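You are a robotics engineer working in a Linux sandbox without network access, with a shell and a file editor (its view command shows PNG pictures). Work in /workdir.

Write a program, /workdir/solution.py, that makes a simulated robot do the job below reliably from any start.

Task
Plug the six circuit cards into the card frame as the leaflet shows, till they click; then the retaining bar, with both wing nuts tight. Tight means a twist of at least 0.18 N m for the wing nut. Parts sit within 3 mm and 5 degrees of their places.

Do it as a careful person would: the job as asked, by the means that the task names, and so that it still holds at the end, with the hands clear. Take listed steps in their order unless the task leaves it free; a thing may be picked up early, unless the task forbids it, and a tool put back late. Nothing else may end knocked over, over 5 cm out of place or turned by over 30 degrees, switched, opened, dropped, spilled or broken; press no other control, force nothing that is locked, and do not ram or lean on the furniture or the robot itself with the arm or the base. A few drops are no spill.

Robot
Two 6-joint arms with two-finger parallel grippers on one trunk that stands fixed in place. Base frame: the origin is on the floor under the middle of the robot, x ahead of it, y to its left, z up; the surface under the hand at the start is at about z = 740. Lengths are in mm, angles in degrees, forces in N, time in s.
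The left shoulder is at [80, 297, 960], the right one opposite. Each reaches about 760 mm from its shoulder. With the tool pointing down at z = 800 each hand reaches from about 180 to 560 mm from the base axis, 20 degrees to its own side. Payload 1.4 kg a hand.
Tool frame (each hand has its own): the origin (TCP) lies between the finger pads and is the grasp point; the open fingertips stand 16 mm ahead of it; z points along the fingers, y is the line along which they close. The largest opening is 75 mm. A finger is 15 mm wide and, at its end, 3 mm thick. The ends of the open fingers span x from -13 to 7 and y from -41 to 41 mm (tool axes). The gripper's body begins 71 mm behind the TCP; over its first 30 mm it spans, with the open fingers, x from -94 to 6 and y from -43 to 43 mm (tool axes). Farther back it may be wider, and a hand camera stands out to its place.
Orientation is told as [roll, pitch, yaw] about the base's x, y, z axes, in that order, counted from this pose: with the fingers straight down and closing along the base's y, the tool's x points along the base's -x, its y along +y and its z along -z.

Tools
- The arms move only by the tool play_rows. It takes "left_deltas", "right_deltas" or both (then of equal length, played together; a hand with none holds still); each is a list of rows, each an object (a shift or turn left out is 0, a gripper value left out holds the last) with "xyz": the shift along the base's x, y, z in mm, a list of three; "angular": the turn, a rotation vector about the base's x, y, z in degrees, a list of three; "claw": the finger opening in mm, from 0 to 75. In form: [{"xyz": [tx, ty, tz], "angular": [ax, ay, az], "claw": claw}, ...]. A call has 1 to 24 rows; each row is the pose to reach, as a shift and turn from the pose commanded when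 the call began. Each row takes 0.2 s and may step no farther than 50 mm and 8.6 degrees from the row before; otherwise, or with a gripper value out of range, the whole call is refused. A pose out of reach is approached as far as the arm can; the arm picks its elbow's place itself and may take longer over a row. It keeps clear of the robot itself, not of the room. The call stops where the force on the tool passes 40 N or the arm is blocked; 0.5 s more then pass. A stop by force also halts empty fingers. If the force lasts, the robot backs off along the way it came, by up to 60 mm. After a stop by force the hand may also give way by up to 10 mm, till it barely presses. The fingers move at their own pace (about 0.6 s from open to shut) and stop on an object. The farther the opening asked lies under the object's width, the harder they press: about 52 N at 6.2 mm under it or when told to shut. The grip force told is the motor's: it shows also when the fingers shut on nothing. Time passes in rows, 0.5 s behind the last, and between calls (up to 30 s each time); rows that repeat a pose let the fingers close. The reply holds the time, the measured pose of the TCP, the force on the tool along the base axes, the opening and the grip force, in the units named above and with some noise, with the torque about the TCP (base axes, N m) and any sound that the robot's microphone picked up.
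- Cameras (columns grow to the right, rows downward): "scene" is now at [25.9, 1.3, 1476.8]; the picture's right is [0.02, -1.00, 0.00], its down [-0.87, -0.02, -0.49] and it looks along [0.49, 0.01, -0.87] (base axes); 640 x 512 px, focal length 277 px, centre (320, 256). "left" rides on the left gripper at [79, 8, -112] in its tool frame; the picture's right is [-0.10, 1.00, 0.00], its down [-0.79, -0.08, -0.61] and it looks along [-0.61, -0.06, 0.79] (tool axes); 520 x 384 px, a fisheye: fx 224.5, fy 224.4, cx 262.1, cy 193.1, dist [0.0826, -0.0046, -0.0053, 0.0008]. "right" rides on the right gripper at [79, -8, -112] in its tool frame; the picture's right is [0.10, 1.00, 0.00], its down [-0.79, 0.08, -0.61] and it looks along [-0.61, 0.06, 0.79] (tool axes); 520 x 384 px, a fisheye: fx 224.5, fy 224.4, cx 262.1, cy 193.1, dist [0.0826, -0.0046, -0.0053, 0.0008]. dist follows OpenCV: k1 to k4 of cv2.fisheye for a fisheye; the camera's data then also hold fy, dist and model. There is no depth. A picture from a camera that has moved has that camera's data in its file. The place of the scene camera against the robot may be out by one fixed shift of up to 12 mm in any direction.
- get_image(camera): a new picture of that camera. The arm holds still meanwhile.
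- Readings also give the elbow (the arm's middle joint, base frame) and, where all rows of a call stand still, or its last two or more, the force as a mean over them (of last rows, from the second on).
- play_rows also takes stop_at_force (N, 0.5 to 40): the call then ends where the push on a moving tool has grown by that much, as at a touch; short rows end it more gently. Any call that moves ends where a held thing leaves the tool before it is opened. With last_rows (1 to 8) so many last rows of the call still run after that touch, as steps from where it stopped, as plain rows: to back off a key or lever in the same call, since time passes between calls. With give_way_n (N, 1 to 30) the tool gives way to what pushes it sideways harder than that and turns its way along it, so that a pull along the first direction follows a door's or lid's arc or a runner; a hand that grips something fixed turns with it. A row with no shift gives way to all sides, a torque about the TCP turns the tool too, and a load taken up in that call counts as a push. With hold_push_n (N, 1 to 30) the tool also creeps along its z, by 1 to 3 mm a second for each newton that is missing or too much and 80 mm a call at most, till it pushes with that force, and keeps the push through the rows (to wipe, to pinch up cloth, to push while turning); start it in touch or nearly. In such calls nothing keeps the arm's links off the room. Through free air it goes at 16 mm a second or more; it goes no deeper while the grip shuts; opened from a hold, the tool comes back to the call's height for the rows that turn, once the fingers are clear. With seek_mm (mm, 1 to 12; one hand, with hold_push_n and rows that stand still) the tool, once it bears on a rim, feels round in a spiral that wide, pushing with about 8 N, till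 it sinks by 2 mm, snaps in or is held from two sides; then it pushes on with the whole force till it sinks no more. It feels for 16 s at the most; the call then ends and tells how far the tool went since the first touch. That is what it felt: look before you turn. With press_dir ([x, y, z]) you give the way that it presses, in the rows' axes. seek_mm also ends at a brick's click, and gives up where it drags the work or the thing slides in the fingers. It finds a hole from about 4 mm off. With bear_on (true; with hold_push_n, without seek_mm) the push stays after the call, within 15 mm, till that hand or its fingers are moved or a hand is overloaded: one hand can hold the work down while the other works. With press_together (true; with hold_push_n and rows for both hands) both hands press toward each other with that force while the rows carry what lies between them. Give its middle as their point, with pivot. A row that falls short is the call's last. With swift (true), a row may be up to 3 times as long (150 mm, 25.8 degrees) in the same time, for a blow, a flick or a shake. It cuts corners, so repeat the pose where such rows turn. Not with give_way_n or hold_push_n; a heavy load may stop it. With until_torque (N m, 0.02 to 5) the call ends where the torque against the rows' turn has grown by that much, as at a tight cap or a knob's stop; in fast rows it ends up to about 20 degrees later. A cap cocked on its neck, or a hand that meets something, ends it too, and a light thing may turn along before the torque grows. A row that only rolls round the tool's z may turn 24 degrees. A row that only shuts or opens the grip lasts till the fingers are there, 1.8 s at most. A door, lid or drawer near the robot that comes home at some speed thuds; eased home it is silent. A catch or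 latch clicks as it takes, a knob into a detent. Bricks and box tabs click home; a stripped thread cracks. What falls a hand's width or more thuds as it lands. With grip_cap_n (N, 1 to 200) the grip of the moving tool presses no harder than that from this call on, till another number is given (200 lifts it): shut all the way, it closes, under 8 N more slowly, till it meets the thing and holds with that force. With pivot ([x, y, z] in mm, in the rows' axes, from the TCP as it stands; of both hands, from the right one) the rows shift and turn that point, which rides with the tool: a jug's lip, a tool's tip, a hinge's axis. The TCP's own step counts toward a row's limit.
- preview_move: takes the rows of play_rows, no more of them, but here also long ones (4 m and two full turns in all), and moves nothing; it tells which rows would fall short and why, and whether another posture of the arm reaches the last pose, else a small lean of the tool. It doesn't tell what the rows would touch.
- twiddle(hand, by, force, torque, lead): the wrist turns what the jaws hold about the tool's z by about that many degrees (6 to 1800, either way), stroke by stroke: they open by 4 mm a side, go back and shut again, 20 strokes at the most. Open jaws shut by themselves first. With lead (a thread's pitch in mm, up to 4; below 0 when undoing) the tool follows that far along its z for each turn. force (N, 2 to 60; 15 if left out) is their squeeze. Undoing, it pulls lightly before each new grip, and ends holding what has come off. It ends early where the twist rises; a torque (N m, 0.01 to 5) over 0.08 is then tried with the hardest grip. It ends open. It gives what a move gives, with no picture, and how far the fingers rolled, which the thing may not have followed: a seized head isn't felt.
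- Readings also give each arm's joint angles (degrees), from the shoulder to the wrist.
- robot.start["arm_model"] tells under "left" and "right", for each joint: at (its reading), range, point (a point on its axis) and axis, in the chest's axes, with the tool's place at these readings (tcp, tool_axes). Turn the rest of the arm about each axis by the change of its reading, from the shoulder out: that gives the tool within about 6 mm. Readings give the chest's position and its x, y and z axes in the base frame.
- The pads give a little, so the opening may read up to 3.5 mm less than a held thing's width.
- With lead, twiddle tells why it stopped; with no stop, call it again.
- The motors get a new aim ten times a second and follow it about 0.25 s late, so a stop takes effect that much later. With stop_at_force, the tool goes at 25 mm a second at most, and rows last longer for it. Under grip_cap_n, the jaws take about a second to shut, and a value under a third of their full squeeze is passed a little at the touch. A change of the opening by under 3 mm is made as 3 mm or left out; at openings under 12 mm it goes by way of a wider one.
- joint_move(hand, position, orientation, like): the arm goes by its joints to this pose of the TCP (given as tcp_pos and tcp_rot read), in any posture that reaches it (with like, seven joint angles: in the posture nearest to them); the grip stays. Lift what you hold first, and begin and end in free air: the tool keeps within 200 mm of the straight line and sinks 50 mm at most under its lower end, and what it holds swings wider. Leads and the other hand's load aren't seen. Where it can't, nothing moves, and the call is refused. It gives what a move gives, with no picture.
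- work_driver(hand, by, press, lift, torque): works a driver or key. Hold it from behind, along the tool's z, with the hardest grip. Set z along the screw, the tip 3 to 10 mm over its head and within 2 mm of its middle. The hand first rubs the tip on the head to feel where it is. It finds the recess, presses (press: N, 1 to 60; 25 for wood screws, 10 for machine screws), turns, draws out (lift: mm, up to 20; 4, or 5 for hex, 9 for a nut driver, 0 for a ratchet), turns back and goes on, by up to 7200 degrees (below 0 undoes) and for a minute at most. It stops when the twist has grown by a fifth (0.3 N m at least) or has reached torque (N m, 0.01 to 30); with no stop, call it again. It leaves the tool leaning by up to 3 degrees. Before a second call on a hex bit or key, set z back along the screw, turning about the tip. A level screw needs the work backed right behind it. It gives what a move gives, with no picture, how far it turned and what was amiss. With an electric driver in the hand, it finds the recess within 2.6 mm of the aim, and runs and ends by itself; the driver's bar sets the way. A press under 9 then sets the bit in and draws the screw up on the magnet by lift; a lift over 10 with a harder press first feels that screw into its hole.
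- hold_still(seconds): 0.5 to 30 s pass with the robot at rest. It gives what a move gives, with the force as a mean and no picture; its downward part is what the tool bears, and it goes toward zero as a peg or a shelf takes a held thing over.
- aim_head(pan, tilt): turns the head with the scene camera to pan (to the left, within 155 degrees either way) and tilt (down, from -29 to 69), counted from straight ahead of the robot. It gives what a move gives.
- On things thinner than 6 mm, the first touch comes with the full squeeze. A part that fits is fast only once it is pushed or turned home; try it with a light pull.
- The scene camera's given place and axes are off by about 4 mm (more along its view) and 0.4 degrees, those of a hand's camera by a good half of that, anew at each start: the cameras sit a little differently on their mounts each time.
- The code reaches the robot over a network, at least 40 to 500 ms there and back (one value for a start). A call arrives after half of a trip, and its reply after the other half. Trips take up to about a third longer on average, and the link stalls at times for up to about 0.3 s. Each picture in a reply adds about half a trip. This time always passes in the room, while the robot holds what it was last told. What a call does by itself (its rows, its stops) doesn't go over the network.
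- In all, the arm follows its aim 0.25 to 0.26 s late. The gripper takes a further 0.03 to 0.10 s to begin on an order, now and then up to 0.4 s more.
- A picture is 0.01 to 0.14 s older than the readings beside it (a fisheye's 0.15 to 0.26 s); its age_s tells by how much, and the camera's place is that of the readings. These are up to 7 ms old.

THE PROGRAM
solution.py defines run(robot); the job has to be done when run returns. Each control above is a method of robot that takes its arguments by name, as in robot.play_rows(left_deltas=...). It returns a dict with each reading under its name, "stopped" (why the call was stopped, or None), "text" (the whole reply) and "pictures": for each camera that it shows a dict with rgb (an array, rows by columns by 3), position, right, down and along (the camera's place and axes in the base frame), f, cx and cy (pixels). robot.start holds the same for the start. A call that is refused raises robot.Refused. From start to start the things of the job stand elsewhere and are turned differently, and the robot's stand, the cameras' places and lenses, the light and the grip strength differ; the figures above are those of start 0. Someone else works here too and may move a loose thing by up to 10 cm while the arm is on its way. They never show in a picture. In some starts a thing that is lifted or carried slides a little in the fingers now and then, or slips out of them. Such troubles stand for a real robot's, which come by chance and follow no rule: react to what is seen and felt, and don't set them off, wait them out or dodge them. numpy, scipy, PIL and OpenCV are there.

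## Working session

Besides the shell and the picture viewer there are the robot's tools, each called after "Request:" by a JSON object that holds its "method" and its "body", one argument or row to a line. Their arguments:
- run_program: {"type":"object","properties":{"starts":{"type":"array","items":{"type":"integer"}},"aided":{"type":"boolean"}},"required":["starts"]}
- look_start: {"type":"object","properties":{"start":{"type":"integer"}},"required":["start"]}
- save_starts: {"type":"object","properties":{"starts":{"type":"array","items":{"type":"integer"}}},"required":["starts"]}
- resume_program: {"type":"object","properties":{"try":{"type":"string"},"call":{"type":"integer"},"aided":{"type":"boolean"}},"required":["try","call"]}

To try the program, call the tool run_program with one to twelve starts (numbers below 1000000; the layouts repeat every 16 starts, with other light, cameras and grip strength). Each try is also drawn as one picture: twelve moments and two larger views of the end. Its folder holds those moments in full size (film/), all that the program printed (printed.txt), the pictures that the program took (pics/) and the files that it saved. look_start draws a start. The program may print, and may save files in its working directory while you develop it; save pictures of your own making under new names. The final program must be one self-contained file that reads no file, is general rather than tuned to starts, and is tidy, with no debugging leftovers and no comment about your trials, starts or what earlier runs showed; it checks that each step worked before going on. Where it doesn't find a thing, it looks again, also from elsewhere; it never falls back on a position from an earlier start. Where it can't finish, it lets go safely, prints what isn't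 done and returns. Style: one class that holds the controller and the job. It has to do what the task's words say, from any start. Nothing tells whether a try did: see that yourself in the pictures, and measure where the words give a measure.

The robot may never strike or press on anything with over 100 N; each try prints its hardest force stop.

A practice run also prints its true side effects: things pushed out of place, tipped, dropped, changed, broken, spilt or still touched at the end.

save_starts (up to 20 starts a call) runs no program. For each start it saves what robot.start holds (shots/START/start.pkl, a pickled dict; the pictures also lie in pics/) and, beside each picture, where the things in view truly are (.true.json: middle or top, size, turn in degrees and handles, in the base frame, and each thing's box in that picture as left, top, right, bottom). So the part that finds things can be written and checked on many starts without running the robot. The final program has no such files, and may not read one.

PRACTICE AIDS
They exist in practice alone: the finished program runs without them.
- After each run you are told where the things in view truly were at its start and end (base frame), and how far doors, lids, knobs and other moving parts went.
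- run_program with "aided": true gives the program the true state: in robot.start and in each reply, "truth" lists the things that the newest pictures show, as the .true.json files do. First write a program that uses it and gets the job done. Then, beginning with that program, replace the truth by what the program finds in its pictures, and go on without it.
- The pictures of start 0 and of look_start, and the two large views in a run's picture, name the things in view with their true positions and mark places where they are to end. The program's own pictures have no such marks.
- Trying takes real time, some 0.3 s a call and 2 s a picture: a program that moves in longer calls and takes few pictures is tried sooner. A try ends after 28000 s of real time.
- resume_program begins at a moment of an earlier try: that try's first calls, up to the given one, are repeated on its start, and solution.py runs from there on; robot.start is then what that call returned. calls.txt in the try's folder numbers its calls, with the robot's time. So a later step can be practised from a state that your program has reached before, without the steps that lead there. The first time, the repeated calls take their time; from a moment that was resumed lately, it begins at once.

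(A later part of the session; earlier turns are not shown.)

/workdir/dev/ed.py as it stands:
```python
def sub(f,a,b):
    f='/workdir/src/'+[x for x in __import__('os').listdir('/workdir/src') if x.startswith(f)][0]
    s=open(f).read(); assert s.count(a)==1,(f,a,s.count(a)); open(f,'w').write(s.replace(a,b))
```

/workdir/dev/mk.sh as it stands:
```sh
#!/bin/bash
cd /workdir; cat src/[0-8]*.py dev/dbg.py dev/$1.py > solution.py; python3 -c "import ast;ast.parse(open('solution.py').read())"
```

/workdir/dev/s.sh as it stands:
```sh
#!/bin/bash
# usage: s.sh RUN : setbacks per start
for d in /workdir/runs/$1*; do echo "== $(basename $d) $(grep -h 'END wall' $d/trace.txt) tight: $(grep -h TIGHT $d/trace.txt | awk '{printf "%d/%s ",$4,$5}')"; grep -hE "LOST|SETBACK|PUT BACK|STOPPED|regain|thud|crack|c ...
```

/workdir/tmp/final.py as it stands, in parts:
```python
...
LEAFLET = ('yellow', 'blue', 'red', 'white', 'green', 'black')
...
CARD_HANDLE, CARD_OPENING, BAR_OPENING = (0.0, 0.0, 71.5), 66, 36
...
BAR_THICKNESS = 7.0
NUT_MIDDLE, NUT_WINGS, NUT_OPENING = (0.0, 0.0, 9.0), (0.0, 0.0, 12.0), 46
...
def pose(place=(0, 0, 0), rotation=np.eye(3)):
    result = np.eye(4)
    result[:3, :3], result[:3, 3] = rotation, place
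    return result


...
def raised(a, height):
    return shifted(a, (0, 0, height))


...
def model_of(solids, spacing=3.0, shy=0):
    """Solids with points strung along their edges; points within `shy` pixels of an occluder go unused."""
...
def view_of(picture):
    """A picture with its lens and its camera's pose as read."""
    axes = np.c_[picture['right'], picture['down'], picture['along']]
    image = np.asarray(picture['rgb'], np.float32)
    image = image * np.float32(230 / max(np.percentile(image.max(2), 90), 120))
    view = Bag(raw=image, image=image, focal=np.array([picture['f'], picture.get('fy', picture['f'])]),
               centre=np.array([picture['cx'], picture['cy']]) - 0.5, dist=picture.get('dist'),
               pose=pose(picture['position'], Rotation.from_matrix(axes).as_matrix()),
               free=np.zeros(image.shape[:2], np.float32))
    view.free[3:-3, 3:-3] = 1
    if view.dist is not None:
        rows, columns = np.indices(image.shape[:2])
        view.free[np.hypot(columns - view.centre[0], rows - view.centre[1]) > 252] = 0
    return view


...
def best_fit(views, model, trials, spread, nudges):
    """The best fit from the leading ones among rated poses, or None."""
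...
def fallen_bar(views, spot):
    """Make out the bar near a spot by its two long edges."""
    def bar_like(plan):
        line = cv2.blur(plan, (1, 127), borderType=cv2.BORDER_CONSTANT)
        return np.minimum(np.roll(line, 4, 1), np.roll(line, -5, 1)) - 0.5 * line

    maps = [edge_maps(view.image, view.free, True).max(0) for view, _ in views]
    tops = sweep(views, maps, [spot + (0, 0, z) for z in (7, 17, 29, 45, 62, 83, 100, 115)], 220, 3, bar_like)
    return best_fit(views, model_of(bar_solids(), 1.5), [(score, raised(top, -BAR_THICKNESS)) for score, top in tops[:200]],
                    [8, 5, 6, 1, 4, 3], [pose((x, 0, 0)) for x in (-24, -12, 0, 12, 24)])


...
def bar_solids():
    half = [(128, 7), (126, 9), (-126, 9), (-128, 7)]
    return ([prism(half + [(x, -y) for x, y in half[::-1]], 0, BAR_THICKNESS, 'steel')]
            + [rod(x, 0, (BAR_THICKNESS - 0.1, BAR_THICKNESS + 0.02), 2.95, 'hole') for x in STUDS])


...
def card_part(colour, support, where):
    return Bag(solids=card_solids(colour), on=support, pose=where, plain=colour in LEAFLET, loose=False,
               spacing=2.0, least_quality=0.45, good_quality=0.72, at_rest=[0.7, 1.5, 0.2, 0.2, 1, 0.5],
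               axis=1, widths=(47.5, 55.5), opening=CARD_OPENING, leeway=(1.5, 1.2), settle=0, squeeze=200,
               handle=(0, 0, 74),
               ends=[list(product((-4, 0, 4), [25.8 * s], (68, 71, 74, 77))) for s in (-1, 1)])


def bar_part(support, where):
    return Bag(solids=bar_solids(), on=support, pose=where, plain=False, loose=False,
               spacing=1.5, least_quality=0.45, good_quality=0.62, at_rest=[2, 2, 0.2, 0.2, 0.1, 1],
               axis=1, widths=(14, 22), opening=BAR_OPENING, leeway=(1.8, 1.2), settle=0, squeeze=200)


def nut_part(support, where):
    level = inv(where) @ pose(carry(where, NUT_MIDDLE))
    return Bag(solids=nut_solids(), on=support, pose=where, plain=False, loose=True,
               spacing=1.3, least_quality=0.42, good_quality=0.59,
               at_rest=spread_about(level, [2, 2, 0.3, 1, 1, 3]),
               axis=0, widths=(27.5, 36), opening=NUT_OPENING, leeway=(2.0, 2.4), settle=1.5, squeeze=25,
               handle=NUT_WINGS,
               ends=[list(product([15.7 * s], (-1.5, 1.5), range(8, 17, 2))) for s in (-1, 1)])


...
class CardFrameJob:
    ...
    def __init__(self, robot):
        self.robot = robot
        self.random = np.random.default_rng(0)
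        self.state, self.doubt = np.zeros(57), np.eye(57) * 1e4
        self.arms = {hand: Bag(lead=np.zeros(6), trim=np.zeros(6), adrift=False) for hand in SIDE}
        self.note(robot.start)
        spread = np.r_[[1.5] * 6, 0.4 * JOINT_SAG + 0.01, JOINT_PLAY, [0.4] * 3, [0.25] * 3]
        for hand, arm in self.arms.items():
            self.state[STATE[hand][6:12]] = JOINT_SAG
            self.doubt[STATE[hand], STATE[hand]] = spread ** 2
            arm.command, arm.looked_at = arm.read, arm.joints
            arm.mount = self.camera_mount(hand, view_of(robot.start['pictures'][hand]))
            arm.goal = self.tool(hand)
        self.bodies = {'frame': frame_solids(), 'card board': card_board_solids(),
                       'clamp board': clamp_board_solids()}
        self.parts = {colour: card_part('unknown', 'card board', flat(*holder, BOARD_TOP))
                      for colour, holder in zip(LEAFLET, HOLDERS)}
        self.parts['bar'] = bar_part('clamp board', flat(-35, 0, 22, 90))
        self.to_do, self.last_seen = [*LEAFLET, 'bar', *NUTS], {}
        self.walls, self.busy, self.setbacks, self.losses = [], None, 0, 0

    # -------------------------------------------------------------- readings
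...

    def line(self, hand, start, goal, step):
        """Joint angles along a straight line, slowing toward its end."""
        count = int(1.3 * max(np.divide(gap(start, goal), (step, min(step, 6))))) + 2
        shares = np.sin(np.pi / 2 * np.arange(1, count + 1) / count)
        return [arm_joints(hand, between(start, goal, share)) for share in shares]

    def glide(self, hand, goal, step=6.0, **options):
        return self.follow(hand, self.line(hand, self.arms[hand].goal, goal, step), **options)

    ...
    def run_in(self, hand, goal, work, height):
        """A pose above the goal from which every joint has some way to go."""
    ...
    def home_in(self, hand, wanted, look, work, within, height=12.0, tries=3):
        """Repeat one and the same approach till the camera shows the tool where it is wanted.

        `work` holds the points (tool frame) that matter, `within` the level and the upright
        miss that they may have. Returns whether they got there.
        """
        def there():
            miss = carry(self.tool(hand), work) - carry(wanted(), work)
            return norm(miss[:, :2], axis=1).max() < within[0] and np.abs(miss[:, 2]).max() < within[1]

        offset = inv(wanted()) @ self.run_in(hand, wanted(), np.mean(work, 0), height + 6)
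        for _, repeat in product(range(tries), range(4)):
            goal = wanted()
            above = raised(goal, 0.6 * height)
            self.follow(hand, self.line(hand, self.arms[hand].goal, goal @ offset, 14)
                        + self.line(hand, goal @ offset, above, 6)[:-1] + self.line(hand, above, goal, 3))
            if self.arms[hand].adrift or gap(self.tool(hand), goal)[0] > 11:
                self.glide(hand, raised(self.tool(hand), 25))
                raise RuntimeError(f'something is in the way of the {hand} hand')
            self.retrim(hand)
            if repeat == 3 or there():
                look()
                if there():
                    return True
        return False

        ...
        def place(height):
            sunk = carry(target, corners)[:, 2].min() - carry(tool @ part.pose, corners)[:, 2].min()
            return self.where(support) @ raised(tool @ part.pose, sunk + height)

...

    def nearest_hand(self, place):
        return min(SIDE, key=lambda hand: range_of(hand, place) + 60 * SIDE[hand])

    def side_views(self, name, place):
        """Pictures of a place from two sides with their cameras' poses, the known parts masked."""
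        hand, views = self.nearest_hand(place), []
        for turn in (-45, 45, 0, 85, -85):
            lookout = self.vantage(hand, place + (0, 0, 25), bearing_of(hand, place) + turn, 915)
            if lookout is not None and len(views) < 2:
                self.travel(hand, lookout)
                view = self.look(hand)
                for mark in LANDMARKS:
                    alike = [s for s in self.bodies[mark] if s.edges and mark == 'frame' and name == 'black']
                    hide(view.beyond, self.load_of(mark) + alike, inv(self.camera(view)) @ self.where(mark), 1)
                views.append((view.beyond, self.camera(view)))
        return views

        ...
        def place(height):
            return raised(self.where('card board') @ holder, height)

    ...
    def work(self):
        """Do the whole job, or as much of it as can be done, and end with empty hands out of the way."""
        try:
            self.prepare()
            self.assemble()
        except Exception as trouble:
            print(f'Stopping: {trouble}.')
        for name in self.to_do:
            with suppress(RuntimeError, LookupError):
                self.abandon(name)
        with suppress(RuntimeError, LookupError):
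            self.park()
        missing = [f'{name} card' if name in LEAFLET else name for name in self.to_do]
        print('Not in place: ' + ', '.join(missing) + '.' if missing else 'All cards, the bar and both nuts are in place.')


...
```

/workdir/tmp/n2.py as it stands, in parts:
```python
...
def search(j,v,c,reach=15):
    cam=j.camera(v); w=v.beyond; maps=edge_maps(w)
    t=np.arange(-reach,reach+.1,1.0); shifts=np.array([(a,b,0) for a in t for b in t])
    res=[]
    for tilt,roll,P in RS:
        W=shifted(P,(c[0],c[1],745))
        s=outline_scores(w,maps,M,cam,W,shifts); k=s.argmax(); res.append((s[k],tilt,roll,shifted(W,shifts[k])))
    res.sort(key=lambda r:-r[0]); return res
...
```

```bash
cd /workdir && grep -n "\.raw\b" dev/*.py | head -3; grep -n "self\.line(\|self\.run_in(\|self\.nearest_hand(" src/*.py | wc -l
python3 - <<'E'
import sys,re,glob,textwrap; sys.path.insert(0,'dev')
from ed import sub
def cut(prefix, name):
    f=glob.glob(f'/workdir/src/{prefix}*')[0]; s=open(f).read()
    m=re.search(r'    def %s\(self, .*?\n\n(?=    def )'%name, s, re.S); body=m.group(0)
    open(f,'w').write(s.replace(body,''))
    return textwrap.dedent(body).replace('(self, ','(',1).rstrip('\n')+'\n'
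line=cut('55','line'); run_in=cut('55','run_in'); nh=cut('67','nearest_hand')
f='/workdir/src/15_kin.py'; s=open(f).read().rstrip('\n')+'\n\n\n'+nh+'\n\n'+line.replace('def line(','def straight(')+'\n\n'+run_in
open(f,'w').write(re.sub(r'\n{4,}','\n\n\n',s))
for f in glob.glob('/workdir/src/*.py'):
    s=open(f).read(); t=s.replace('self.line(','straight(').replace('self.run_in(','run_in(').replace('self.nearest_hand(','nearest_hand(')
    if t!=s: open(f,'w').write(t)
sub('20','Bag(raw=image, image=image,','Bag(image=image,')
sub('27','''    return best_fit(views, model_of(bar_solids(), 1.5), [(score, raised(top, -BAR_THICKNESS)) for score, top in tops[:200]],
                    [8, 5, 6, 1, 4, 3], [pose((x, 0, 0)) for x in (-24, -12, 0, 12, 24)])''','''    trials = [(score, raised(top, -BAR_THICKNESS)) for score, top in tops[:200]]
    return best_fit(views, model_of(bar_solids(), 1.5), trials, [8, 5, 6, 1, 4, 3],
                    [pose((x, 0, 0)) for x in (-24, -12, 0, 12, 24)])''')
sub('80','''        missing = [f'{name} card' if name in LEAFLET else name for name in self.to_do]
        print('Not in place: ' + ', '.join(missing) + '.' if missing else 'All cards, the bar and both nuts are in place.')''','''        missing = ', '.join(f'{name} card' if name in LEAFLET else name for name in self.to_do)
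        print(f'Not in place: {missing}.' if missing else 'All cards, the bar and both nuts are in place.')''')
sub('50','''        self.walls, self.busy, self.setbacks, self.losses = [], None, 0, 0
''','''        self.walls, self.front, self.back, self.side = [], None, None, None
        self.busy, self.setbacks, self.losses = None, 0, 0
''')
sub('30','''               handle=(0, 0, 74),
''','''               origin=None, stopover=None, handle=(0, 0, 74),
''')
sub('30','''opening=BAR_OPENING, leeway=(1.8, 1.2), settle=0, squeeze=200)''','''opening=BAR_OPENING, leeway=(1.8, 1.2), settle=0, squeeze=200,
               origin=None, flip=0)''')
sub('30','''               handle=NUT_WINGS,
''','''               origin=None, handle=NUT_WINGS,
''')
E
python3 dev/build.py tmp/final.py; tail -32 src/15_kin.py; grep -n "straight" src/*.py | cut -c1-170
```

```text
dev/g0.py:16:    v=V[f'finger {w}']; im=(255*(v.raw/255)**.55).astype(np.uint8)[::-1,::-1,::-1][90:230,120:400]; ims.append(cv2.resize(im,None,fx=5,fy=5,interpolation=cv2.INTER_CUBIC))
dev/lib.py:8:    im=(255*(np.clip(view.raw,0,255)/255.)**g).astype(np.uint8)[...,::-1].copy()
dev/rp.py:24:    im=(255*(np.clip(v.raw,0,255)/255.)**g).astype(np.uint8)[...,::-1]
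10
undefined set()
2378 lines
def parking(hand):
    """A pose out of the other arm's way and out of the head camera's view of the bench."""
    return aim((200, 480 * SIDE[hand], 1000), 40 * SIDE[hand])


def bearing_of(hand, place):
    return np.degrees(np.arctan2(place[1] - 300 * SIDE[hand], place[0] - 60))


def range_of(hand, place):
    return np.hypot(place[..., 0] - 60, place[..., 1] - 300 * SIDE[hand])


def nearest_hand(place):
    return min(SIDE, key=lambda hand: range_of(hand, place) + 60 * SIDE[hand])


def straight(hand, start, goal, step):
    """Joint angles along a straight line, slowing toward its end."""
    count = int(1.3 * max(np.divide(gap(start, goal), (step, min(step, 6))))) + 2
    shares = np.sin(np.pi / 2 * np.arange(1, count + 1) / count)
    return [arm_joints(hand, between(start, goal, share)) for share in shares]


def run_in(hand, goal, work, height):
    """A pose above the goal from which every joint has some way to go."""
    joints, pivot = arm_joints(hand, goal), carry(goal, work)
    axes = rot_z(bearing_of(hand, pivot))
    starts = [raised(turned(goal, axes @ turn, pivot), height)
              for turn in product((-3, 3), (-4, -2, 0, 2, 4), (-3, 3))]
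    return max(starts, key=lambda start: min(
        room_left(hand, start), (np.abs(arm_joints(hand, start) - joints) / JOINT_FRICTION).min()))
src/15_kin.py:19:    """The joint angles for a tool pose, elbow up; beyond reach the arm comes out straight."""
src/15_kin.py:124:def straight(hand, start, goal, step):
src/15_kin.py:125:    """Joint angles along a straight line, slowing toward its end."""
src/25_search.py:5:    Long straight edges count only if asked for, and then a pixel to either side as well.
src/25_search.py:8:    maps, straight = [], 0
src/25_search.py:16:        straight = np.maximum(straight, cv2.morphologyEx(maps[-1], cv2.MORPH_OPEN, line))
src/25_search.py:19:    return np.maximum(np.array(maps[::3]) - 0.8 * cv2.dilate(straight, np.ones((2, 2))), 0) * free
src/55_move.py:48:        return self.follow(hand, straight(hand, self.arms[hand].goal, goal, step), **options)
src/55_move.py:179:            self.follow(hand, straight(hand, self.arms[hand].goal, goal @ offset, 14)
src/55_move.py:180:                        + straight(hand, goal @ offset, above, 6)[:-1] + straight(hand, above, goal, 3))
src/65_hold.py:80:        """Move a held part straight to a place, with a rising push; returns how far above it the part stays."""
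src/65_hold.py:82:        path = straight(hand, self.arms[hand].goal, place @ inv(self.parts[name].pose), step)
```

```bash
cd /workdir && sed -i 's/\.raw\b/.image/' dev/lib.py dev/rp.py dev/g0.py && python3 - <<'E'
import sys; sys.path.insert(0,'dev')
from ed import sub
sub('25','maps, straight = [], 0','maps, lines = [], 0')
sub('25','straight = np.maximum(straight, cv2','lines = np.maximum(lines, cv2')
sub('25','cv2.dilate(straight, np','cv2.dilate(lines, np')
E
python3 dev/build.py tmp/final.py; sed -i '1i CAP=4000' dev/xall.py; cat dev/xall.py; dev/mk.sh xall
```

```text
undefined set()
2378 lines
CAP=4000
def main(j):
    j.work()
```

Request:
{"method": "run_program", "body": {
  "starts": [112,113,114,115,116,117,118,119,120,121,122,123]
}}

```text
start 112: the program ran to its end; ended at 1375 s after 571 calls; force stops 0; side effects: none; picture: runs/044_start112/film.png
truly, at the start (base frame, mm): card frame middle [412.0, 32.0, 804.0], turned -55.0 degrees; retaining bar middle [398.0, -212.0, 765.0], turned -4.0 degrees; yellow circuit card middle [421.0, 290.0, 789.0], turned -88.0 degrees; blue circuit card middle [303.0, 237.0, 789.0], turned -88.0 degrees; red circuit card middle [423.0, 246.0, 789.0], turned 92.0 degrees; white circuit card middle [300.0, 337.0, 789.0], turned -88.0 degrees; green circuit card middle [420.0, 340.0, 789.0], turned -88.0 degrees; black circuit card middle [301.0, 287.0, 789.0], turned -88.0 degrees; wing nut middle [309.0, -161.0, 756.0], turned 174.0 degrees; wing nut middle [502.0, -302.0, 756.0], turned -125.0 degrees; slotted board middle [391.0, 292.0, 753.0], turned -88.0 degrees; clamp board middle [395.0, -247.0, 751.0], turned -94.0 degrees
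truly, at the end (base frame, mm): card frame middle [412.0, 32.0, 804.0], turned -55.0 degrees; retaining bar middle [412.0, 33.0, 853.0], turned -55.0 degrees; yellow circuit card middle [361.0, 105.0, 810.0], turned -55.0 degrees; blue circuit card middle [382.0, 76.0, 810.0], turned -55.0 degrees; red circuit card middle [403.0, 46.0, 809.0], turned -55.0 degrees; white circuit card middle [423.0, 16.0, 810.0], turned -55.0 degrees; green circuit card middle [444.0, -13.0, 809.0], turned -55.0 degrees; black circuit card middle [465.0, -43.0, 810.0], turned -55.0 degrees; wing nut middle [345.0, 129.0, 866.0], turned -169.0 degrees; wing nut middle [479.0, -64.0, 866.0], turned 75.0 degrees; putty tin middle [470.0, -475.0, 757.0], turned -100.0 degrees; slotted board middle [391.0, 292.0, 753.0], turned -88.0 degrees; clamp board middle [395.0, -247.0, 751.0], turned -94.0 degrees; record brush middle [565.0, -475.0, 759.0], turned -8.0 degrees
All cards, the bar and both nuts are in place.

start 113: the program ran to its end; ended at 1413 s after 665 calls; force stops 0; side effects: none; picture: runs/044_start113/film.png
truly, at the start (base frame, mm): card frame middle [443.0, 100.0, 804.0], turned 168.0 degrees; retaining bar middle [414.0, -168.0, 765.0], turned 0.0 degrees; yellow circuit card middle [467.0, 310.0, 789.0], turned -91.0 degrees; blue circuit card middle [347.0, 262.0, 789.0], turned -91.0 degrees; red circuit card middle [467.0, 266.0, 789.0], turned 89.0 degrees; white circuit card middle [348.0, 362.0, 789.0], turned -91.0 degrees; green circuit card middle [468.0, 360.0, 789.0], turned -91.0 degrees; black circuit card middle [347.0, 312.0, 789.0], turned -91.0 degrees; wing nut middle [534.0, -208.0, 756.0], turned -78.0 degrees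; wing nut middle [464.0, -244.0, 756.0], turned -142.0 degrees; slotted board middle [437.0, 314.0, 753.0], turned -91.0 degrees; clamp board middle [415.0, -203.0, 751.0], turned -90.0 degrees
truly, at the end (base frame, mm): card frame middle [443.0, 101.0, 804.0], turned 168.0 degrees; retaining bar middle [444.0, 99.0, 853.0], turned -12.0 degrees; yellow circuit card middle [530.0, 82.0, 810.0], turned 168.0 degrees; blue circuit card middle [495.0, 89.0, 810.0], turned 168.0 degrees; red circuit card middle [459.0, 97.0, 810.0], turned 168.0 degrees; white circuit card middle [424.0, 104.0, 810.0], turned 168.0 degrees; green circuit card middle [388.0, 111.0, 810.0], turned 168.0 degrees; black circuit card middle [353.0, 118.0, 810.0], turned 168.0 degrees; wing nut middle [327.0, 124.0, 866.0], turned 99.0 degrees; wing nut middle [558.0, 76.0, 866.0], turned 81.0 degrees; slotted board middle [437.0, 314.0, 753.0], turned -91.0 degrees; putty tin middle [520.0, -425.0, 757.0], turned -100.0 degrees; clamp board middle [415.0, -203.0, 751.0], turned -90.0 degrees
All cards, the bar and both nuts are in place.

start 114: the program ran to its end; ended at 1465 s after 625 calls; force stops 0; side effects: none; picture: runs/044_start114/film.png
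truly, at the start (base frame, mm): card frame middle [442.0, 33.0, 804.0], turned -131.0 degrees; retaining bar middle [478.0, -201.0, 765.0], turned -5.0 degrees; yellow circuit card middle [521.0, 274.0, 789.0], turned -91.0 degrees; blue circuit card middle [400.0, 228.0, 789.0], turned -91.0 degrees; red circuit card middle [520.0, 230.0, 789.0], turned 89.0 degrees; white circuit card middle [402.0, 328.0, 789.0], turned -91.0 degrees; green circuit card middle [522.0, 324.0, 789.0], turned -91.0 degrees; black circuit card middle [401.0, 278.0, 789.0], turned -91.0 degrees; wing nut middle [517.0, -160.0, 756.0], turned -137.0 degrees; wing nut middle [334.0, -309.0, 756.0], turned -123.0 degrees; clamp board middle [476.0, -236.0, 751.0], turned -95.0 degrees; slotted board middle [491.0, 278.0, 753.0], turned -91.0 degrees
truly, at the end (base frame, mm): card frame middle [442.0, 33.0, 804.0], turned -131.0 degrees; retaining bar middle [442.0, 34.0, 853.0], turned 49.0 degrees; yellow circuit card middle [500.0, 99.0, 809.0], turned -131.0 degrees; blue circuit card middle [476.0, 72.0, 809.0], turned -131.0 degrees; red circuit card middle [453.0, 45.0, 809.0], turned -131.0 degrees; white circuit card middle [429.0, 18.0, 810.0], turned -131.0 degrees; green circuit card middle [405.0, -9.0, 810.0], turned -131.0 degrees; black circuit card middle [381.0, -36.0, 810.0], turned -131.0 degrees; wing nut middle [520.0, 122.0, 866.0], turned 85.0 degrees; wing nut middle [364.0, -56.0, 866.0], turned 89.0 degrees; slotted board middle [491.0, 278.0, 753.0], turned -91.0 degrees; putty tin middle [570.0, -475.0, 757.0], turned -100.0 degrees
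All cards, the bar and both nuts are in place.

start 115: the program ran to its end; ended at 1480 s after 715 calls; force stops 0; side effects: none; picture: runs/044_start115/film.png
truly, at the start (base frame, mm): card frame middle [495.0, -63.0, 804.0], turned -50.0 degrees; retaining bar middle [496.0, -290.0, 765.0], turned -6.0 degrees; yellow circuit card middle [519.0, 184.0, 789.0], turned -87.0 degrees; blue circuit card middle [401.0, 128.0, 789.0], turned -87.0 degrees; red circuit card middle [521.0, 139.0, 789.0], turned 93.0 degrees; white circuit card middle [396.0, 228.0, 789.0], turned -87.0 degrees; green circuit card middle [516.0, 234.0, 789.0], turned -87.0 degrees; black circuit card middle [399.0, 178.0, 789.0], turned -87.0 degrees; wing nut middle [490.0, -210.0, 746.0], turned -1.0 degrees; wing nut middle [522.0, -402.0, 756.0], turned -1.0 degrees; slotted board middle [489.0, 185.0, 753.0], turned -87.0 degrees; clamp board middle [492.0, -325.0, 751.0], turned -96.0 degrees; putty tin middle [570.0, -575.0, 757.0], turned -100.0 degrees
truly, at the end (base frame, mm): card frame middle [495.0, -63.0, 804.0], turned -50.0 degrees; retaining bar middle [496.0, -64.0, 853.0], turned -50.0 degrees; yellow circuit card middle [439.0, 4.0, 810.0], turned -50.0 degrees; blue circuit card middle [462.0, -23.0, 810.0], turned -50.0 degrees; red circuit card middle [485.0, -51.0, 810.0], turned -50.0 degrees; white circuit card middle [508.0, -78.0, 810.0], turned -50.0 degrees; green circuit card middle [531.0, -106.0, 809.0], turned -50.0 degrees; black circuit card middle [555.0, -133.0, 810.0], turned -50.0 degrees; wing nut middle [420.0, 27.0, 866.0], turned 84.0 degrees; wing nut middle [571.0, -153.0, 866.0], turned 63.0 degrees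; clamp board middle [492.0, -325.0, 751.0], turned -96.0 degrees
Setback: the yellow card does not go home.
Setback: the black card does not go home.
All cards, the bar and both nuts are in place.

start 116: the program ran to its end; ended at 1299 s after 589 calls; force stops 0; side effects: none; picture: runs/044_start116/film.png
truly, at the start (base frame, mm): card frame middle [402.0, -33.0, 804.0], turned 83.0 degrees; retaining bar middle [475.0, -241.0, 765.0], turned 3.0 degrees; yellow circuit card middle [531.0, 221.0, 789.0], turned -91.0 degrees; blue circuit card middle [410.0, 173.0, 789.0], turned -91.0 degrees; red circuit card middle [530.0, 176.0, 789.0], turned 89.0 degrees; white circuit card middle [413.0, 273.0, 789.0], turned -91.0 degrees; green circuit card middle [533.0, 271.0, 789.0], turned -91.0 degrees; black circuit card middle [411.0, 223.0, 789.0], turned -91.0 degrees; wing nut middle [366.0, -297.0, 756.0], turned 19.0 degrees; wing nut middle [457.0, -317.0, 756.0], turned -3.0 degrees; clamp board middle [477.0, -276.0, 751.0], turned -87.0 degrees; slotted board middle [501.0, 224.0, 753.0], turned -91.0 degrees
truly, at the end (base frame, mm): card frame middle [402.0, -33.0, 804.0], turned 83.0 degrees; retaining bar middle [402.0, -32.0, 853.0], turned 83.0 degrees; yellow circuit card middle [390.0, -121.0, 810.0], turned 83.0 degrees; blue circuit card middle [395.0, -85.0, 810.0], turned 83.0 degrees; red circuit card middle [399.0, -49.0, 810.0], turned 83.0 degrees; white circuit card middle [404.0, -14.0, 810.0], turned 83.0 degrees; green circuit card middle [408.0, 22.0, 810.0], turned 83.0 degrees; black circuit card middle [413.0, 58.0, 810.0], turned 83.0 degrees; wing nut middle [416.0, 84.0, 866.0], turned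 96.0 degrees; wing nut middle [386.0, -150.0, 866.0], turned 70.0 degrees; clamp board middle [477.0, -276.0, 751.0], turned -87.0 degrees; putty tin middle [570.0, -525.0, 757.0], turned -100.0 degrees
All cards, the bar and both nuts are in place.

start 117: the program ran to its end; ended at 1521 s after 637 calls; force stops 0; side effects: none; picture: runs/044_start117/film.png
truly, at the start (base frame, mm): card frame middle [304.0, 74.0, 804.0], turned -33.0 degrees; retaining bar middle [350.0, -126.0, 765.0], turned -4.0 degrees; yellow circuit card middle [346.0, 316.0, 789.0], turned -89.0 degrees; blue circuit card middle [227.0, 263.0, 789.0], turned -89.0 degrees; red circuit card middle [347.0, 271.0, 789.0], turned 91.0 degrees; white circuit card middle [225.0, 363.0, 789.0], turned -89.0 degrees; green circuit card middle [345.0, 366.0, 789.0], turned -89.0 degrees; black circuit card middle [226.0, 313.0, 789.0], turned -89.0 degrees; wing nut middle [187.0, -162.0, 749.0], turned 33.0 degrees; wing nut middle [269.0, -230.0, 756.0], turned 71.0 degrees; clamp board middle [348.0, -161.0, 751.0], turned -94.0 degrees; slotted board middle [316.0, 318.0, 753.0], turned -89.0 degrees; control unit leaflet middle [648.0, 72.0, 873.0], turned -94.0 degrees
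truly, at the end (base frame, mm): card frame middle [330.0, 50.0, 804.0], turned -32.0 degrees; retaining bar middle [330.0, 50.0, 853.0], turned -32.0 degrees; yellow circuit card middle [255.0, 98.0, 810.0], turned -32.0 degrees; blue circuit card middle [286.0, 79.0, 810.0], turned -32.0 degrees; red circuit card middle [316.0, 59.0, 810.0], turned -32.0 degrees; white circuit card middle [346.0, 40.0, 810.0], turned -32.0 degrees; green circuit card middle [377.0, 21.0, 810.0], turned -32.0 degrees; black circuit card middle [407.0, 1.0, 810.0], turned -32.0 degrees; wing nut middle [230.0, 114.0, 866.0], turned -114.0 degrees; wing nut middle [430.0, -13.0, 866.0], turned 85.0 degrees; putty tin middle [420.0, -425.0, 757.0], turned -100.0 degrees; slotted board middle [316.0, 318.0, 753.0], turned -89.0 degrees; record brush middle [515.0, -425.0, 759.0], turned -8.0 degrees; clamp board middle [349.0, -160.0, 751.0], turned -94.0 degrees; wooden case middle [525.0, -590.0, 755.0], turned -90.0 degrees
All cards, the bar and both nuts are in place.

start 118: the program ran to its end; ended at 1241 s after 589 calls; force stops 0; side effects: none; picture: runs/044_start118/film.png
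truly, at the start (base frame, mm): card frame middle [395.0, 10.0, 804.0], turned 162.0 degrees; retaining bar middle [367.0, -281.0, 765.0], turned 6.0 degrees; yellow circuit card middle [416.0, 236.0, 789.0], turned -92.0 degrees; blue circuit card middle [294.0, 190.0, 789.0], turned -92.0 degrees; red circuit card middle [414.0, 191.0, 789.0], turned 88.0 degrees; white circuit card middle [298.0, 290.0, 789.0], turned -92.0 degrees; green circuit card middle [418.0, 286.0, 789.0], turned -92.0 degrees; black circuit card middle [296.0, 240.0, 789.0], turned -92.0 degrees; wing nut middle [475.0, -330.0, 756.0], turned 104.0 degrees; wing nut middle [303.0, -244.0, 756.0], turned 85.0 degrees; clamp board middle [370.0, -316.0, 751.0], turned -84.0 degrees; control unit leaflet middle [676.0, -66.0, 873.0], turned -85.0 degrees; slotted board middle [386.0, 239.0, 753.0], turned -92.0 degrees
truly, at the end (base frame, mm): card frame middle [395.0, 10.0, 804.0], turned 162.0 degrees; retaining bar middle [394.0, 9.0, 853.0], turned -18.0 degrees; yellow circuit card middle [479.0, -18.0, 810.0], turned 162.0 degrees; blue circuit card middle [445.0, -7.0, 810.0], turned 162.0 degrees; red circuit card middle [410.0, 4.0, 810.0], turned 162.0 degrees; white circuit card middle [376.0, 16.0, 809.0], turned 162.0 degrees; green circuit card middle [342.0, 27.0, 810.0], turned 162.0 degrees; black circuit card middle [307.0, 39.0, 809.0], turned 162.0 degrees; wing nut middle [283.0, 47.0, 866.0], turned 106.0 degrees; wing nut middle [506.0, -28.0, 866.0], turned 78.0 degrees; clamp board middle [370.0, -316.0, 751.0], turned -84.0 degrees; putty tin middle [470.0, -525.0, 757.0], turned -100.0 degrees; slotted board middle [386.0, 239.0, 753.0], turned -92.0 degrees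; record brush middle [565.0, -525.0, 759.0], turned -8.0 degrees
All cards, the bar and both nuts are in place.

start 119: the program ran to its end; ended at 1878 s after 887 calls; force stops 0; side effects: none; picture: runs/044_start119/film.png
truly, at the start (base frame, mm): card frame middle [462.0, -70.0, 804.0], turned 97.0 degrees; retaining bar middle [492.0, -286.0, 765.0], turned -1.0 degrees; yellow circuit card middle [523.0, 176.0, 789.0], turned -95.0 degrees; blue circuit card middle [399.0, 136.0, 789.0], turned -95.0 degrees; red circuit card middle [519.0, 132.0, 789.0], turned 85.0 degrees; white circuit card middle [407.0, 236.0, 789.0], turned -95.0 degrees; green circuit card middle [527.0, 226.0, 789.0], turned -95.0 degrees; black circuit card middle [403.0, 186.0, 789.0], turned -95.0 degrees; wing nut middle [519.0, -326.0, 756.0], turned -13.0 degrees; wing nut middle [344.0, -352.0, 756.0], turned 160.0 degrees; clamp board middle [491.0, -321.0, 751.0], turned -91.0 degrees; slotted board middle [493.0, 181.0, 753.0], turned -95.0 degrees
truly, at the end (base frame, mm): card frame middle [462.0, -70.0, 804.0], turned 97.0 degrees; retaining bar middle [461.0, -70.0, 853.0], turned 97.0 degrees; yellow circuit card middle [472.0, -158.0, 810.0], turned 97.0 degrees; blue circuit card middle [468.0, -123.0, 810.0], turned 97.0 degrees; red circuit card middle [463.0, -87.0, 810.0], turned 97.0 degrees; white circuit card middle [459.0, -51.0, 810.0], turned 97.0 degrees; green circuit card middle [455.0, -15.0, 810.0], turned 97.0 degrees; black circuit card middle [450.0, 21.0, 810.0], turned 97.0 degrees; wing nut middle [447.0, 47.0, 866.0], turned 80.0 degrees; wing nut middle [476.0, -187.0, 866.0], turned -116.0 degrees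; clamp board middle [492.0, -321.0, 751.0], turned -91.0 degrees
Looking again: the bar has slipped.
All cards, the bar and both nuts are in place.

start 120: the program ran to its end; ended at 1535 s after 693 calls; force stops 0; side effects: none; picture: runs/044_start120/film.png
truly, at the start (base frame, mm): card frame middle [426.0, 61.0, 804.0], turned 148.0 degrees; retaining bar middle [431.0, -173.0, 765.0], turned -10.0 degrees; yellow circuit card middle [473.0, 302.0, 789.0], turned -96.0 degrees; blue circuit card middle [348.0, 265.0, 789.0], turned -96.0 degrees; red circuit card middle [468.0, 258.0, 789.0], turned 84.0 degrees; white circuit card middle [359.0, 364.0, 789.0], turned -96.0 degrees; green circuit card middle [478.0, 352.0, 789.0], turned -96.0 degrees; black circuit card middle [354.0, 314.0, 789.0], turned -96.0 degrees; wing nut middle [480.0, -243.0, 756.0], turned -114.0 degrees; wing nut middle [305.0, -244.0, 756.0], turned -164.0 degrees; clamp board middle [425.0, -208.0, 751.0], turned -100.0 degrees; slotted board middle [443.0, 308.0, 753.0], turned -96.0 degrees
truly, at the end (base frame, mm): card frame middle [426.0, 61.0, 804.0], turned 148.0 degrees; retaining bar middle [427.0, 60.0, 853.0], turned -32.0 degrees; yellow circuit card middle [501.0, 13.0, 810.0], turned 148.0 degrees; blue circuit card middle [470.0, 32.0, 810.0], turned 148.0 degrees; red circuit card middle [440.0, 52.0, 810.0], turned 148.0 degrees; white circuit card middle [410.0, 71.0, 810.0], turned 148.0 degrees; green circuit card middle [379.0, 90.0, 810.0], turned 148.0 degrees; black circuit card middle [349.0, 110.0, 810.0], turned 148.0 degrees; wing nut middle [526.0, -3.0, 866.0], turned 70.0 degrees; wing nut middle [326.0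, 124.0, 866.0], turned 102.0 degrees; slotted board middle [443.0, 308.0, 753.0], turned -96.0 degrees; putty tin middle [520.0, -425.0, 757.0], turned -100.0 degrees; clamp board middle [425.0, -207.0, 751.0], turned -100.0 degrees
Looking again: the second wing nut is not between the fingers.
All cards, the bar and both nuts are in place.

start 121: the program ran to its end; ended at 1362 s after 590 calls; force stops 0; side effects: none; picture: runs/044_start121/film.png
truly, at the start (base frame, mm): card frame middle [452.0, 140.0, 804.0], turned -175.0 degrees; retaining bar middle [490.0, -135.0, 765.0], turned 0.0 degrees; yellow circuit card middle [527.0, 319.0, 789.0], turned -92.0 degrees; blue circuit card middle [405.0, 273.0, 789.0], turned -92.0 degrees; red circuit card middle [525.0, 275.0, 789.0], turned 88.0 degrees; white circuit card middle [408.0, 373.0, 789.0], turned -92.0 degrees; green circuit card middle [528.0, 369.0, 789.0], turned -92.0 degrees; black circuit card middle [407.0, 323.0, 789.0], turned -92.0 degrees; wing nut middle [329.0, -181.0, 749.0], turned 137.0 degrees; wing nut middle [432.0, -79.0, 749.0], turned -40.0 degrees; slotted board middle [497.0, 323.0, 753.0], turned -92.0 degrees; clamp board middle [490.0, -170.0, 751.0], turned -90.0 degrees
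truly, at the end (base frame, mm): card frame middle [452.0, 140.0, 804.0], turned -175.0 degrees; retaining bar middle [453.0, 139.0, 853.0], turned 5.0 degrees; yellow circuit card middle [541.0, 147.0, 810.0], turned -175.0 degrees; blue circuit card middle [505.0, 144.0, 810.0], turned -175.0 degrees; red circuit card middle [469.0, 141.0, 810.0], turned -175.0 degrees; white circuit card middle [433.0, 138.0, 810.0], turned -175.0 degrees; green circuit card middle [397.0, 134.0, 810.0], turned -175.0 degrees; black circuit card middle [361.0, 131.0, 810.0], turned -175.0 degrees; wing nut middle [335.0, 129.0, 866.0], turned 111.0 degrees; slotted board middle [497.0, 323.0, 753.0], turned -92.0 degrees
Looking again: the first wing nut is not between the fingers.
Looking again: the second wing nut is not between the fingers.
All cards, the bar and both nuts are in place.

start 122: the program ran to its end; ended at 1426 s after 602 calls; force stops 0; side effects: none; picture: runs/044_start122/film.png
truly, at the start (base frame, mm): card frame middle [392.0, -31.0, 804.0], turned -116.0 degrees; retaining bar middle [423.0, -250.0, 765.0], turned 1.0 degrees; yellow circuit card middle [453.0, 231.0, 789.0], turned -94.0 degrees; blue circuit card middle [329.0, 189.0, 789.0], turned -94.0 degrees; red circuit card middle [449.0, 186.0, 789.0], turned 86.0 degrees; white circuit card middle [336.0, 289.0, 789.0], turned -94.0 degrees; green circuit card middle [456.0, 281.0, 789.0], turned -94.0 degrees; black circuit card middle [333.0, 239.0, 789.0], turned -94.0 degrees; wing nut middle [312.0, -296.0, 756.0], turned 51.0 degrees; wing nut middle [383.0, -299.0, 756.0], turned 169.0 degrees; slotted board middle [423.0, 236.0, 753.0], turned -94.0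 degrees; clamp board middle [424.0, -285.0, 751.0], turned -89.0 degrees
truly, at the end (base frame, mm): card frame middle [392.0, -31.0, 804.0], turned -116.0 degrees; retaining bar middle [393.0, -31.0, 853.0], turned 64.0 degrees; yellow circuit card middle [431.0, 49.0, 810.0], turned -116.0 degrees; blue circuit card middle [416.0, 16.0, 810.0], turned -116.0 degrees; red circuit card middle [400.0, -16.0, 810.0], turned -116.0 degrees; white circuit card middle [384.0, -49.0, 810.0], turned -116.0 degrees; green circuit card middle [369.0, -81.0, 810.0], turned -115.0 degrees; black circuit card middle [353.0, -114.0, 810.0], turned -115.0 degrees; wing nut middle [342.0, -137.0, 866.0], turned -107.0 degrees; wing nut middle [444.0, 75.0, 866.0], turned -91.0 degrees; slotted board middle [423.0, 236.0, 753.0], turned -94.0 degrees; clamp board middle [424.0, -285.0, 751.0], turned -89.0 degrees; putty tin middle [520.0, -525.0, 757.0], turned -100.0 degrees
Setback: the black card does not go home.
All cards, the bar and both nuts are in place.

start 123: the program ran to its end; ended at 979 s after 453 calls; force stops 0; side effects: none; picture: runs/044_start123/film.png
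truly, at the start (base frame, mm): card frame middle [527.0, -30.0, 804.0], turned -9.0 degrees; retaining bar middle [518.0, -281.0, 765.0], turned 6.0 degrees; yellow circuit card middle [562.0, 170.0, 789.0], turned -85.0 degrees; blue circuit card middle [447.0, 109.0, 789.0], turned -85.0 degrees; red circuit card middle [566.0, 126.0, 789.0], turned 95.0 degrees; white circuit card middle [438.0, 209.0, 789.0], turned -85.0 degrees; green circuit card middle [557.0, 220.0, 789.0], turned -85.0 degrees; black circuit card middle [443.0, 159.0, 789.0], turned -85.0 degrees; wing nut middle [491.0, -387.0, 756.0], turned -146.0 degrees; wing nut middle [518.0, -237.0, 756.0], turned -97.0 degrees; clamp board middle [521.0, -316.0, 751.0], turned -84.0 degrees; slotted board middle [532.0, 170.0, 753.0], turned -85.0 degrees
truly, at the end (base frame, mm): card frame middle [519.0, -39.0, 804.0], turned -14.0 degrees; retaining bar middle [520.0, -38.0, 853.0], turned -14.0 degrees; yellow circuit card middle [434.0, -16.0, 810.0], turned -14.0 degrees; blue circuit card middle [468.0, -25.0, 810.0], turned -14.0 degrees; red circuit card middle [503.0, -34.0, 810.0], turned -14.0 degrees; white circuit card middle [537.0, -43.0, 810.0], turned -14.0 degrees; green circuit card middle [573.0, -52.0, 810.0], turned -14.0 degrees; black circuit card middle [608.0, -61.0, 810.0], turned -14.0 degrees; wing nut middle [491.0, -387.0, 756.0], turned -146.0 degrees; wing nut middle [405.0, -9.0, 866.0], turned -99.0 degrees; clamp board middle [521.0, -316.0, 751.0], turned -84.0 degrees
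Setback: the red card does not go into a holder.
Setback: a stud is out of reach.
Setback: a stud is out of reach.
Setback: a stud is out of reach.
Setback: a stud is out of reach.
Setback: a stud is out of reach.
Setback: a stud is out of reach.
Setback: a stud is out of reach.
Setback: a stud is out of reach.
Setback: a stud is out of reach.
Setback: a stud is out of reach.
Not in place: second wing nut.
```

```bash
cd /workdir; dev/s.sh 044; grep -E "stud|drawn|plan" runs/044_start123/trace.txt | cut -c1-170 | head -40; grep -hE "stud |drawn" runs/044_start117/trace.txt runs/037_start107/trace.txt runs/037_start75/trace.txt 2>/dev/null| cut -c1-150
```

```text
== 044_start112 571 1375s END wall 1406 cpu 68 tight: 2211/0.39 2206/0.39 
== 044_start113 665 1413s END wall 1495 cpu 83 tight: 2211/0.40 2215/0.41 
225 461s regain frame q0.51 n775
230 471s regain frame q0.51 n744
235 482s regain frame q0.52 n741
241 495s regain frame q0.51 n737
246 506s regain frame q0.52 n702
251 516s regain frame q0.51 n713
256 526s regain frame q0.52 n722
262 540s regain frame q0.51 n737
== 044_start114 625 1464s END wall 1453 cpu 77 tight: 2205/0.39 2201/0.36 
== 044_start115 715 1480s END wall 1534 cpu 82 tight: 2206/0.37 2229/0.36 
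33 77s SETBACK RuntimeError('the yellow card does not go home')
134 273s STOPPED stopped in row 7 (left hand): the arm was blocked; the commanded pose is now the measured one
134 273s cut
162 329s STOPPED stopped in row 7 (left hand): the arm was blocked; the commanded pose is now the measured one
162 329s cut
211 431s SETBACK RuntimeError('the black card does not go home')
== 044_start116 589 1299s END wall 1338 cpu 75 tight: 2202/0.37 2206/0.37 
== 044_start117 637 1521s END wall 1583 cpu 85 tight: 2206/0.35 2206/0.35 
== 044_start118 589 1241s END wall 1377 cpu 67 tight: 2225/0.37 2205/0.37 
== 044_start119 887 1878s END wall 1817 cpu 135 tight: 2206/0.43 2211/0.44 
70 167s STOPPED stopped in row 7 (left hand): the arm was blocked; the commanded pose is now the measured one
70 167s cut
253 566s STOPPED stopped in row 4 (right hand): the held thing left the tool; the commanded pose is now the measured one
253 566s cut
253 566s LOST LookupError('the bar has slipped')
== 044_start120 693 1535s END wall 1583 cpu 102 tight: 2231/0.36 2211/0.38 
434 949s LOST LookupError('the second wing nut is not between the fingers')
== 044_start121 590 1361s END wall 1371 cpu 77 tight: 2221/0.36 2201/0.36 
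202 460s LOST LookupError('the first wing nut is not between the fingers')
452 1016s STOPPED stopped in row 1 (left hand): the held thing left the tool; the commanded pose is now the measured one
455 1021s LOST LookupError('the second wing nut is not between the fingers')
== 044_start122 602 1426s END wall 1525 cpu 89 tight: 2206/0.36 2206/0.35 
154 355s SETBACK RuntimeError('the black card does not go home')
== 044_start123 453 978s END wall 1008 cpu 68 tight: 2211/0.41 
122 259s SETBACK RuntimeError('the red card does not go into a holder')
180 376s STOPPED stopped in row 7 (left hand): the arm was blocked; the commanded pose is now the measured one
180 376s cut
213 446s STOPPED stopped in row 7 (left hand): the arm was blocked; the commanded pose is now the measured one
213 446s cut
239 501s STOPPED stopped in row 7 (left hand): the arm was blocked; the commanded pose is now the measured one
239 501s cut
431 919s SETBACK RuntimeError('a stud is out of reach')
12 36s stud -118.00 namespace(cost=np.float64(1.5218045352748144), hand='right', lean=5, first=np.int64(130), sweep=180)
12 36s stud 118.00 namespace(cost=np.float64(102.78101478423154), hand='right', lean=40, first=np.int64(110), sweep=180)
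24 68s drawn 10 [-1.52 1.61 6.44] [10.7, 2.9, -9.2]
25 69s drawn 15 [-2.87 1.71 8.68] [11.0, 1.7, -10.0]
26 70s drawn 20 [-4.5 1.65 10.91] [9.9, 2.2, -8.2]
27 71s drawn 25 [-6.45 1.36 13.63] [12.2, 1.4, -8.8]
28 72s drawn 30 [-8.55 1.06 16.57] [10.7, 0.6, -8.1]
29 73s drawn 35 [-10.86 0.67 19.51] [11.9, 0.3, -7.7]
30 74s drawn 40 [-12.95 -0.31 21.48] [7.9, -0.7, -9.5]
31 76s drawn 45 [-15.13 -0.28 24.34] [9.6, -1.5, -7.8]
32 76s drawn 50 [-16.27 0.06 26.5 ] [12.6, 0.1, -7.8]
33 78s drawn 55 [-18.33 0.19 28.67] [10.8, -1.7, -8.3]
34 79s drawn 60 [-20.67 -0.29 31.36] [12.6, -1.6, -7.2]
35 80s drawn 65 [-22.72 0.84 34.03] [13.7, -1.1, -7.5]
36 81s drawn 70 [-25.05 0.96 36.81] [11.8, -1.2, -7.7]
37 82s drawn 75 [-27.28 1.29 39.8 ] [14.8, -0.1, -6.9]
38 83s drawn 80 [-29.91 3.91 42.67] [14.9, -0.3, -6.8]
279 586s study first wing nut 0.5422558 q0.71 n315 91.33 [-76.46 13.72 16.39]
284 600s study second wing nut 0.5350797 q0.76 n290 90.91 [ 76.02 -33.54 16.92]
284 600s plan namespace(cost=np.float64(1.5788445879768198), hand='right', lean=5, first=np.int64(130), sweep=180)
307 643s study first wing nut 0.46988243 q0.70 n341 4.45 [-56.15 1.56 10.7 ]
307 643s plan namespace(cost=np.float64(1.6177453940077178), hand='right', lean=5, first=np.int64(130), sweep=180)
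431 919s plan namespace(cost=np.float64(102.77403983823997), hand='right', lean=40, first=np.int64(110), sweep=180)
431 919s SETBACK RuntimeError('a stud is out of reach')
431 919s plan namespace(cost=np.float64(103.04975071672364), hand='right', lean=40, first=np.int64(120), sweep=180)
431 919s SETBACK RuntimeError('a stud is out of reach')
437 932s study second wing nut 0.5341103 q0.79 n268 90.58 [ 75.94 -33.59 16.67]
437 932s plan namespace(cost=np.float64(103.28206947981212), hand='right', lean=40, first=np.int64(130), sweep=180)
437 932s SETBACK RuntimeError('a stud is out of reach')
437 932s plan namespace(cost=np.float64(103.23558293996973), hand='right', lean=45, first=np.int64(110), sweep=180)
437 932s SETBACK RuntimeError('a stud is out of reach')
442 945s study second wing nut 0.5339861 q0.77 n278 90.66 [ 76.14 -33.75 16.45]
442 945s plan namespace(cost=np.float64(103.09540625413182), hand='right', lean=45, first=np.int64(120), sweep=180)
442 945s SETBACK RuntimeError('a stud is out of reach')
442 945s plan namespace(cost=np.float64(102.77367066772443), hand='right', lean=40, first=np.int64(110), sweep=180)
442 945s SETBACK RuntimeError('a stud is out of reach')
442 945s plan namespace(cost=np.float64(102.8431905701432), hand='right', lean=40, first=np.int64(110), sweep=180)
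442 945s SETBACK RuntimeError('a stud is out of reach')
447 957s study second wing nut 0.53661436 q0.76 n271 91.19 [ 76.11 -33.71 16.74]
447 957s plan namespace(cost=np.float64(102.83134876153977), hand='right', lean=40, first=np.int64(110), sweep=180)
12 39s stud -118.00 namespace(cost=np.float64(100.48297475762492), hand='right', lean=0, first=np.int64(140), sweep=180)
20 56s drawn 10 [ 1.36 -2.05 1.53] [-5.1, 5.2, -8.4]
21 58s drawn 15 [ 0.8 -2.95 1.67] [-6.9, 6.2, -6.2]
22 59s drawn 20 [ 1.35 -4.18 3.14] [-8.5, 7.9, -6.3]
23 61s drawn 25 [ 1.72 -4.7 4.45] [-7.9, 6.4, -6.1]
24 62s drawn 30 [ 2.1 -5.11 4.82] [-8.7, 6.7, -6.3]
25 63s drawn 35 [ 3.34 -5.2 5.79] [-9.4, 8.1, -6.0]
26 65s drawn 40 [ 4.21 -5.57 7.1 ] [-9.2, 7.9, -6.1]
27 66s drawn 45 [ 5.17 -6.54 8.51] [-10.8, 9.4, -5.3]
28 67s drawn 50 [ 6.05 -6.6 9.5 ] [-11.2, 9.0, -4.3]
29 69s drawn 55 [ 7.92 -6.38 10.78] [-10.7, 8.5, -4.3]
30 70s drawn 60 [ 9.59 -7.47 11.76] [-11.3, 9.8, -4.3]
31 71s drawn 65 [12.2 -9.35 12.26] [-8.7, 7.9, -4.2]
32 73s drawn 70 [ 14.1 -10.59 12.55] [-11.9, 10.1, -3.6]
33 74s drawn 75 [ 33.29 -26.79 7.58] [-8.5, 7.6, -7.6]
12 35s stud -118.00 namespace(cost=np.float64(1.837067115285175), hand='right', lean=5, first=np.int64(130), sweep=180)
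12 35s stud 118.00 namespace(cost=np.float64(102.7818341914586), hand='right', lean=40, first=np.int64(110), sweep=180)
23 62s drawn 10 [-1.51 1.7 7.77] [10.6, 1.4, -8.9]
24 63s drawn 15 [-2.87 1.77 10.55] [10.6, 1.7, -9.0]
25 64s drawn 20 [-5.18 1.71 13.9 ] [10.4, 0.7, -8.2]
26 65s drawn 25 [-7.15 1.07 16.46] [10.3, 1.5, -8.5]
27 66s drawn 30 [-8.78 0.34 18.24] [11.6, 1.4, -7.9]
28 67s drawn 35 [-11.03 -0.42 21.1 ] [10.7, -0.7, -8.9]
29 68s drawn 40 [-13.18 -1.16 23.67] [9.1, -0.6, -7.7]
30 69s drawn 45 [-15.74 -0.53 27.32] [12.2, 0.0, -7.3]
31 70s drawn 50 [-17.97 -0.38 30.5 ] [12.5, 0.8, -7.7]
32 71s drawn 55 [-19.59 0.18 33.09] [12.8, -0.7, -7.9]
33 72s drawn 60 [-21.61 0.64 35.88] [15.8, 1.3, -7.2]
34 73s drawn 65 [-23.52 1.1 38.58] [14.2, 0.9, -7.6]
35 74s drawn 70 [-26.23 1.16 41.4 ] [14.3, -0.2, -7.6]
36 75s drawn 75 [-32.83 4. 40.29] [8.8, -0.4, -9.1]
```

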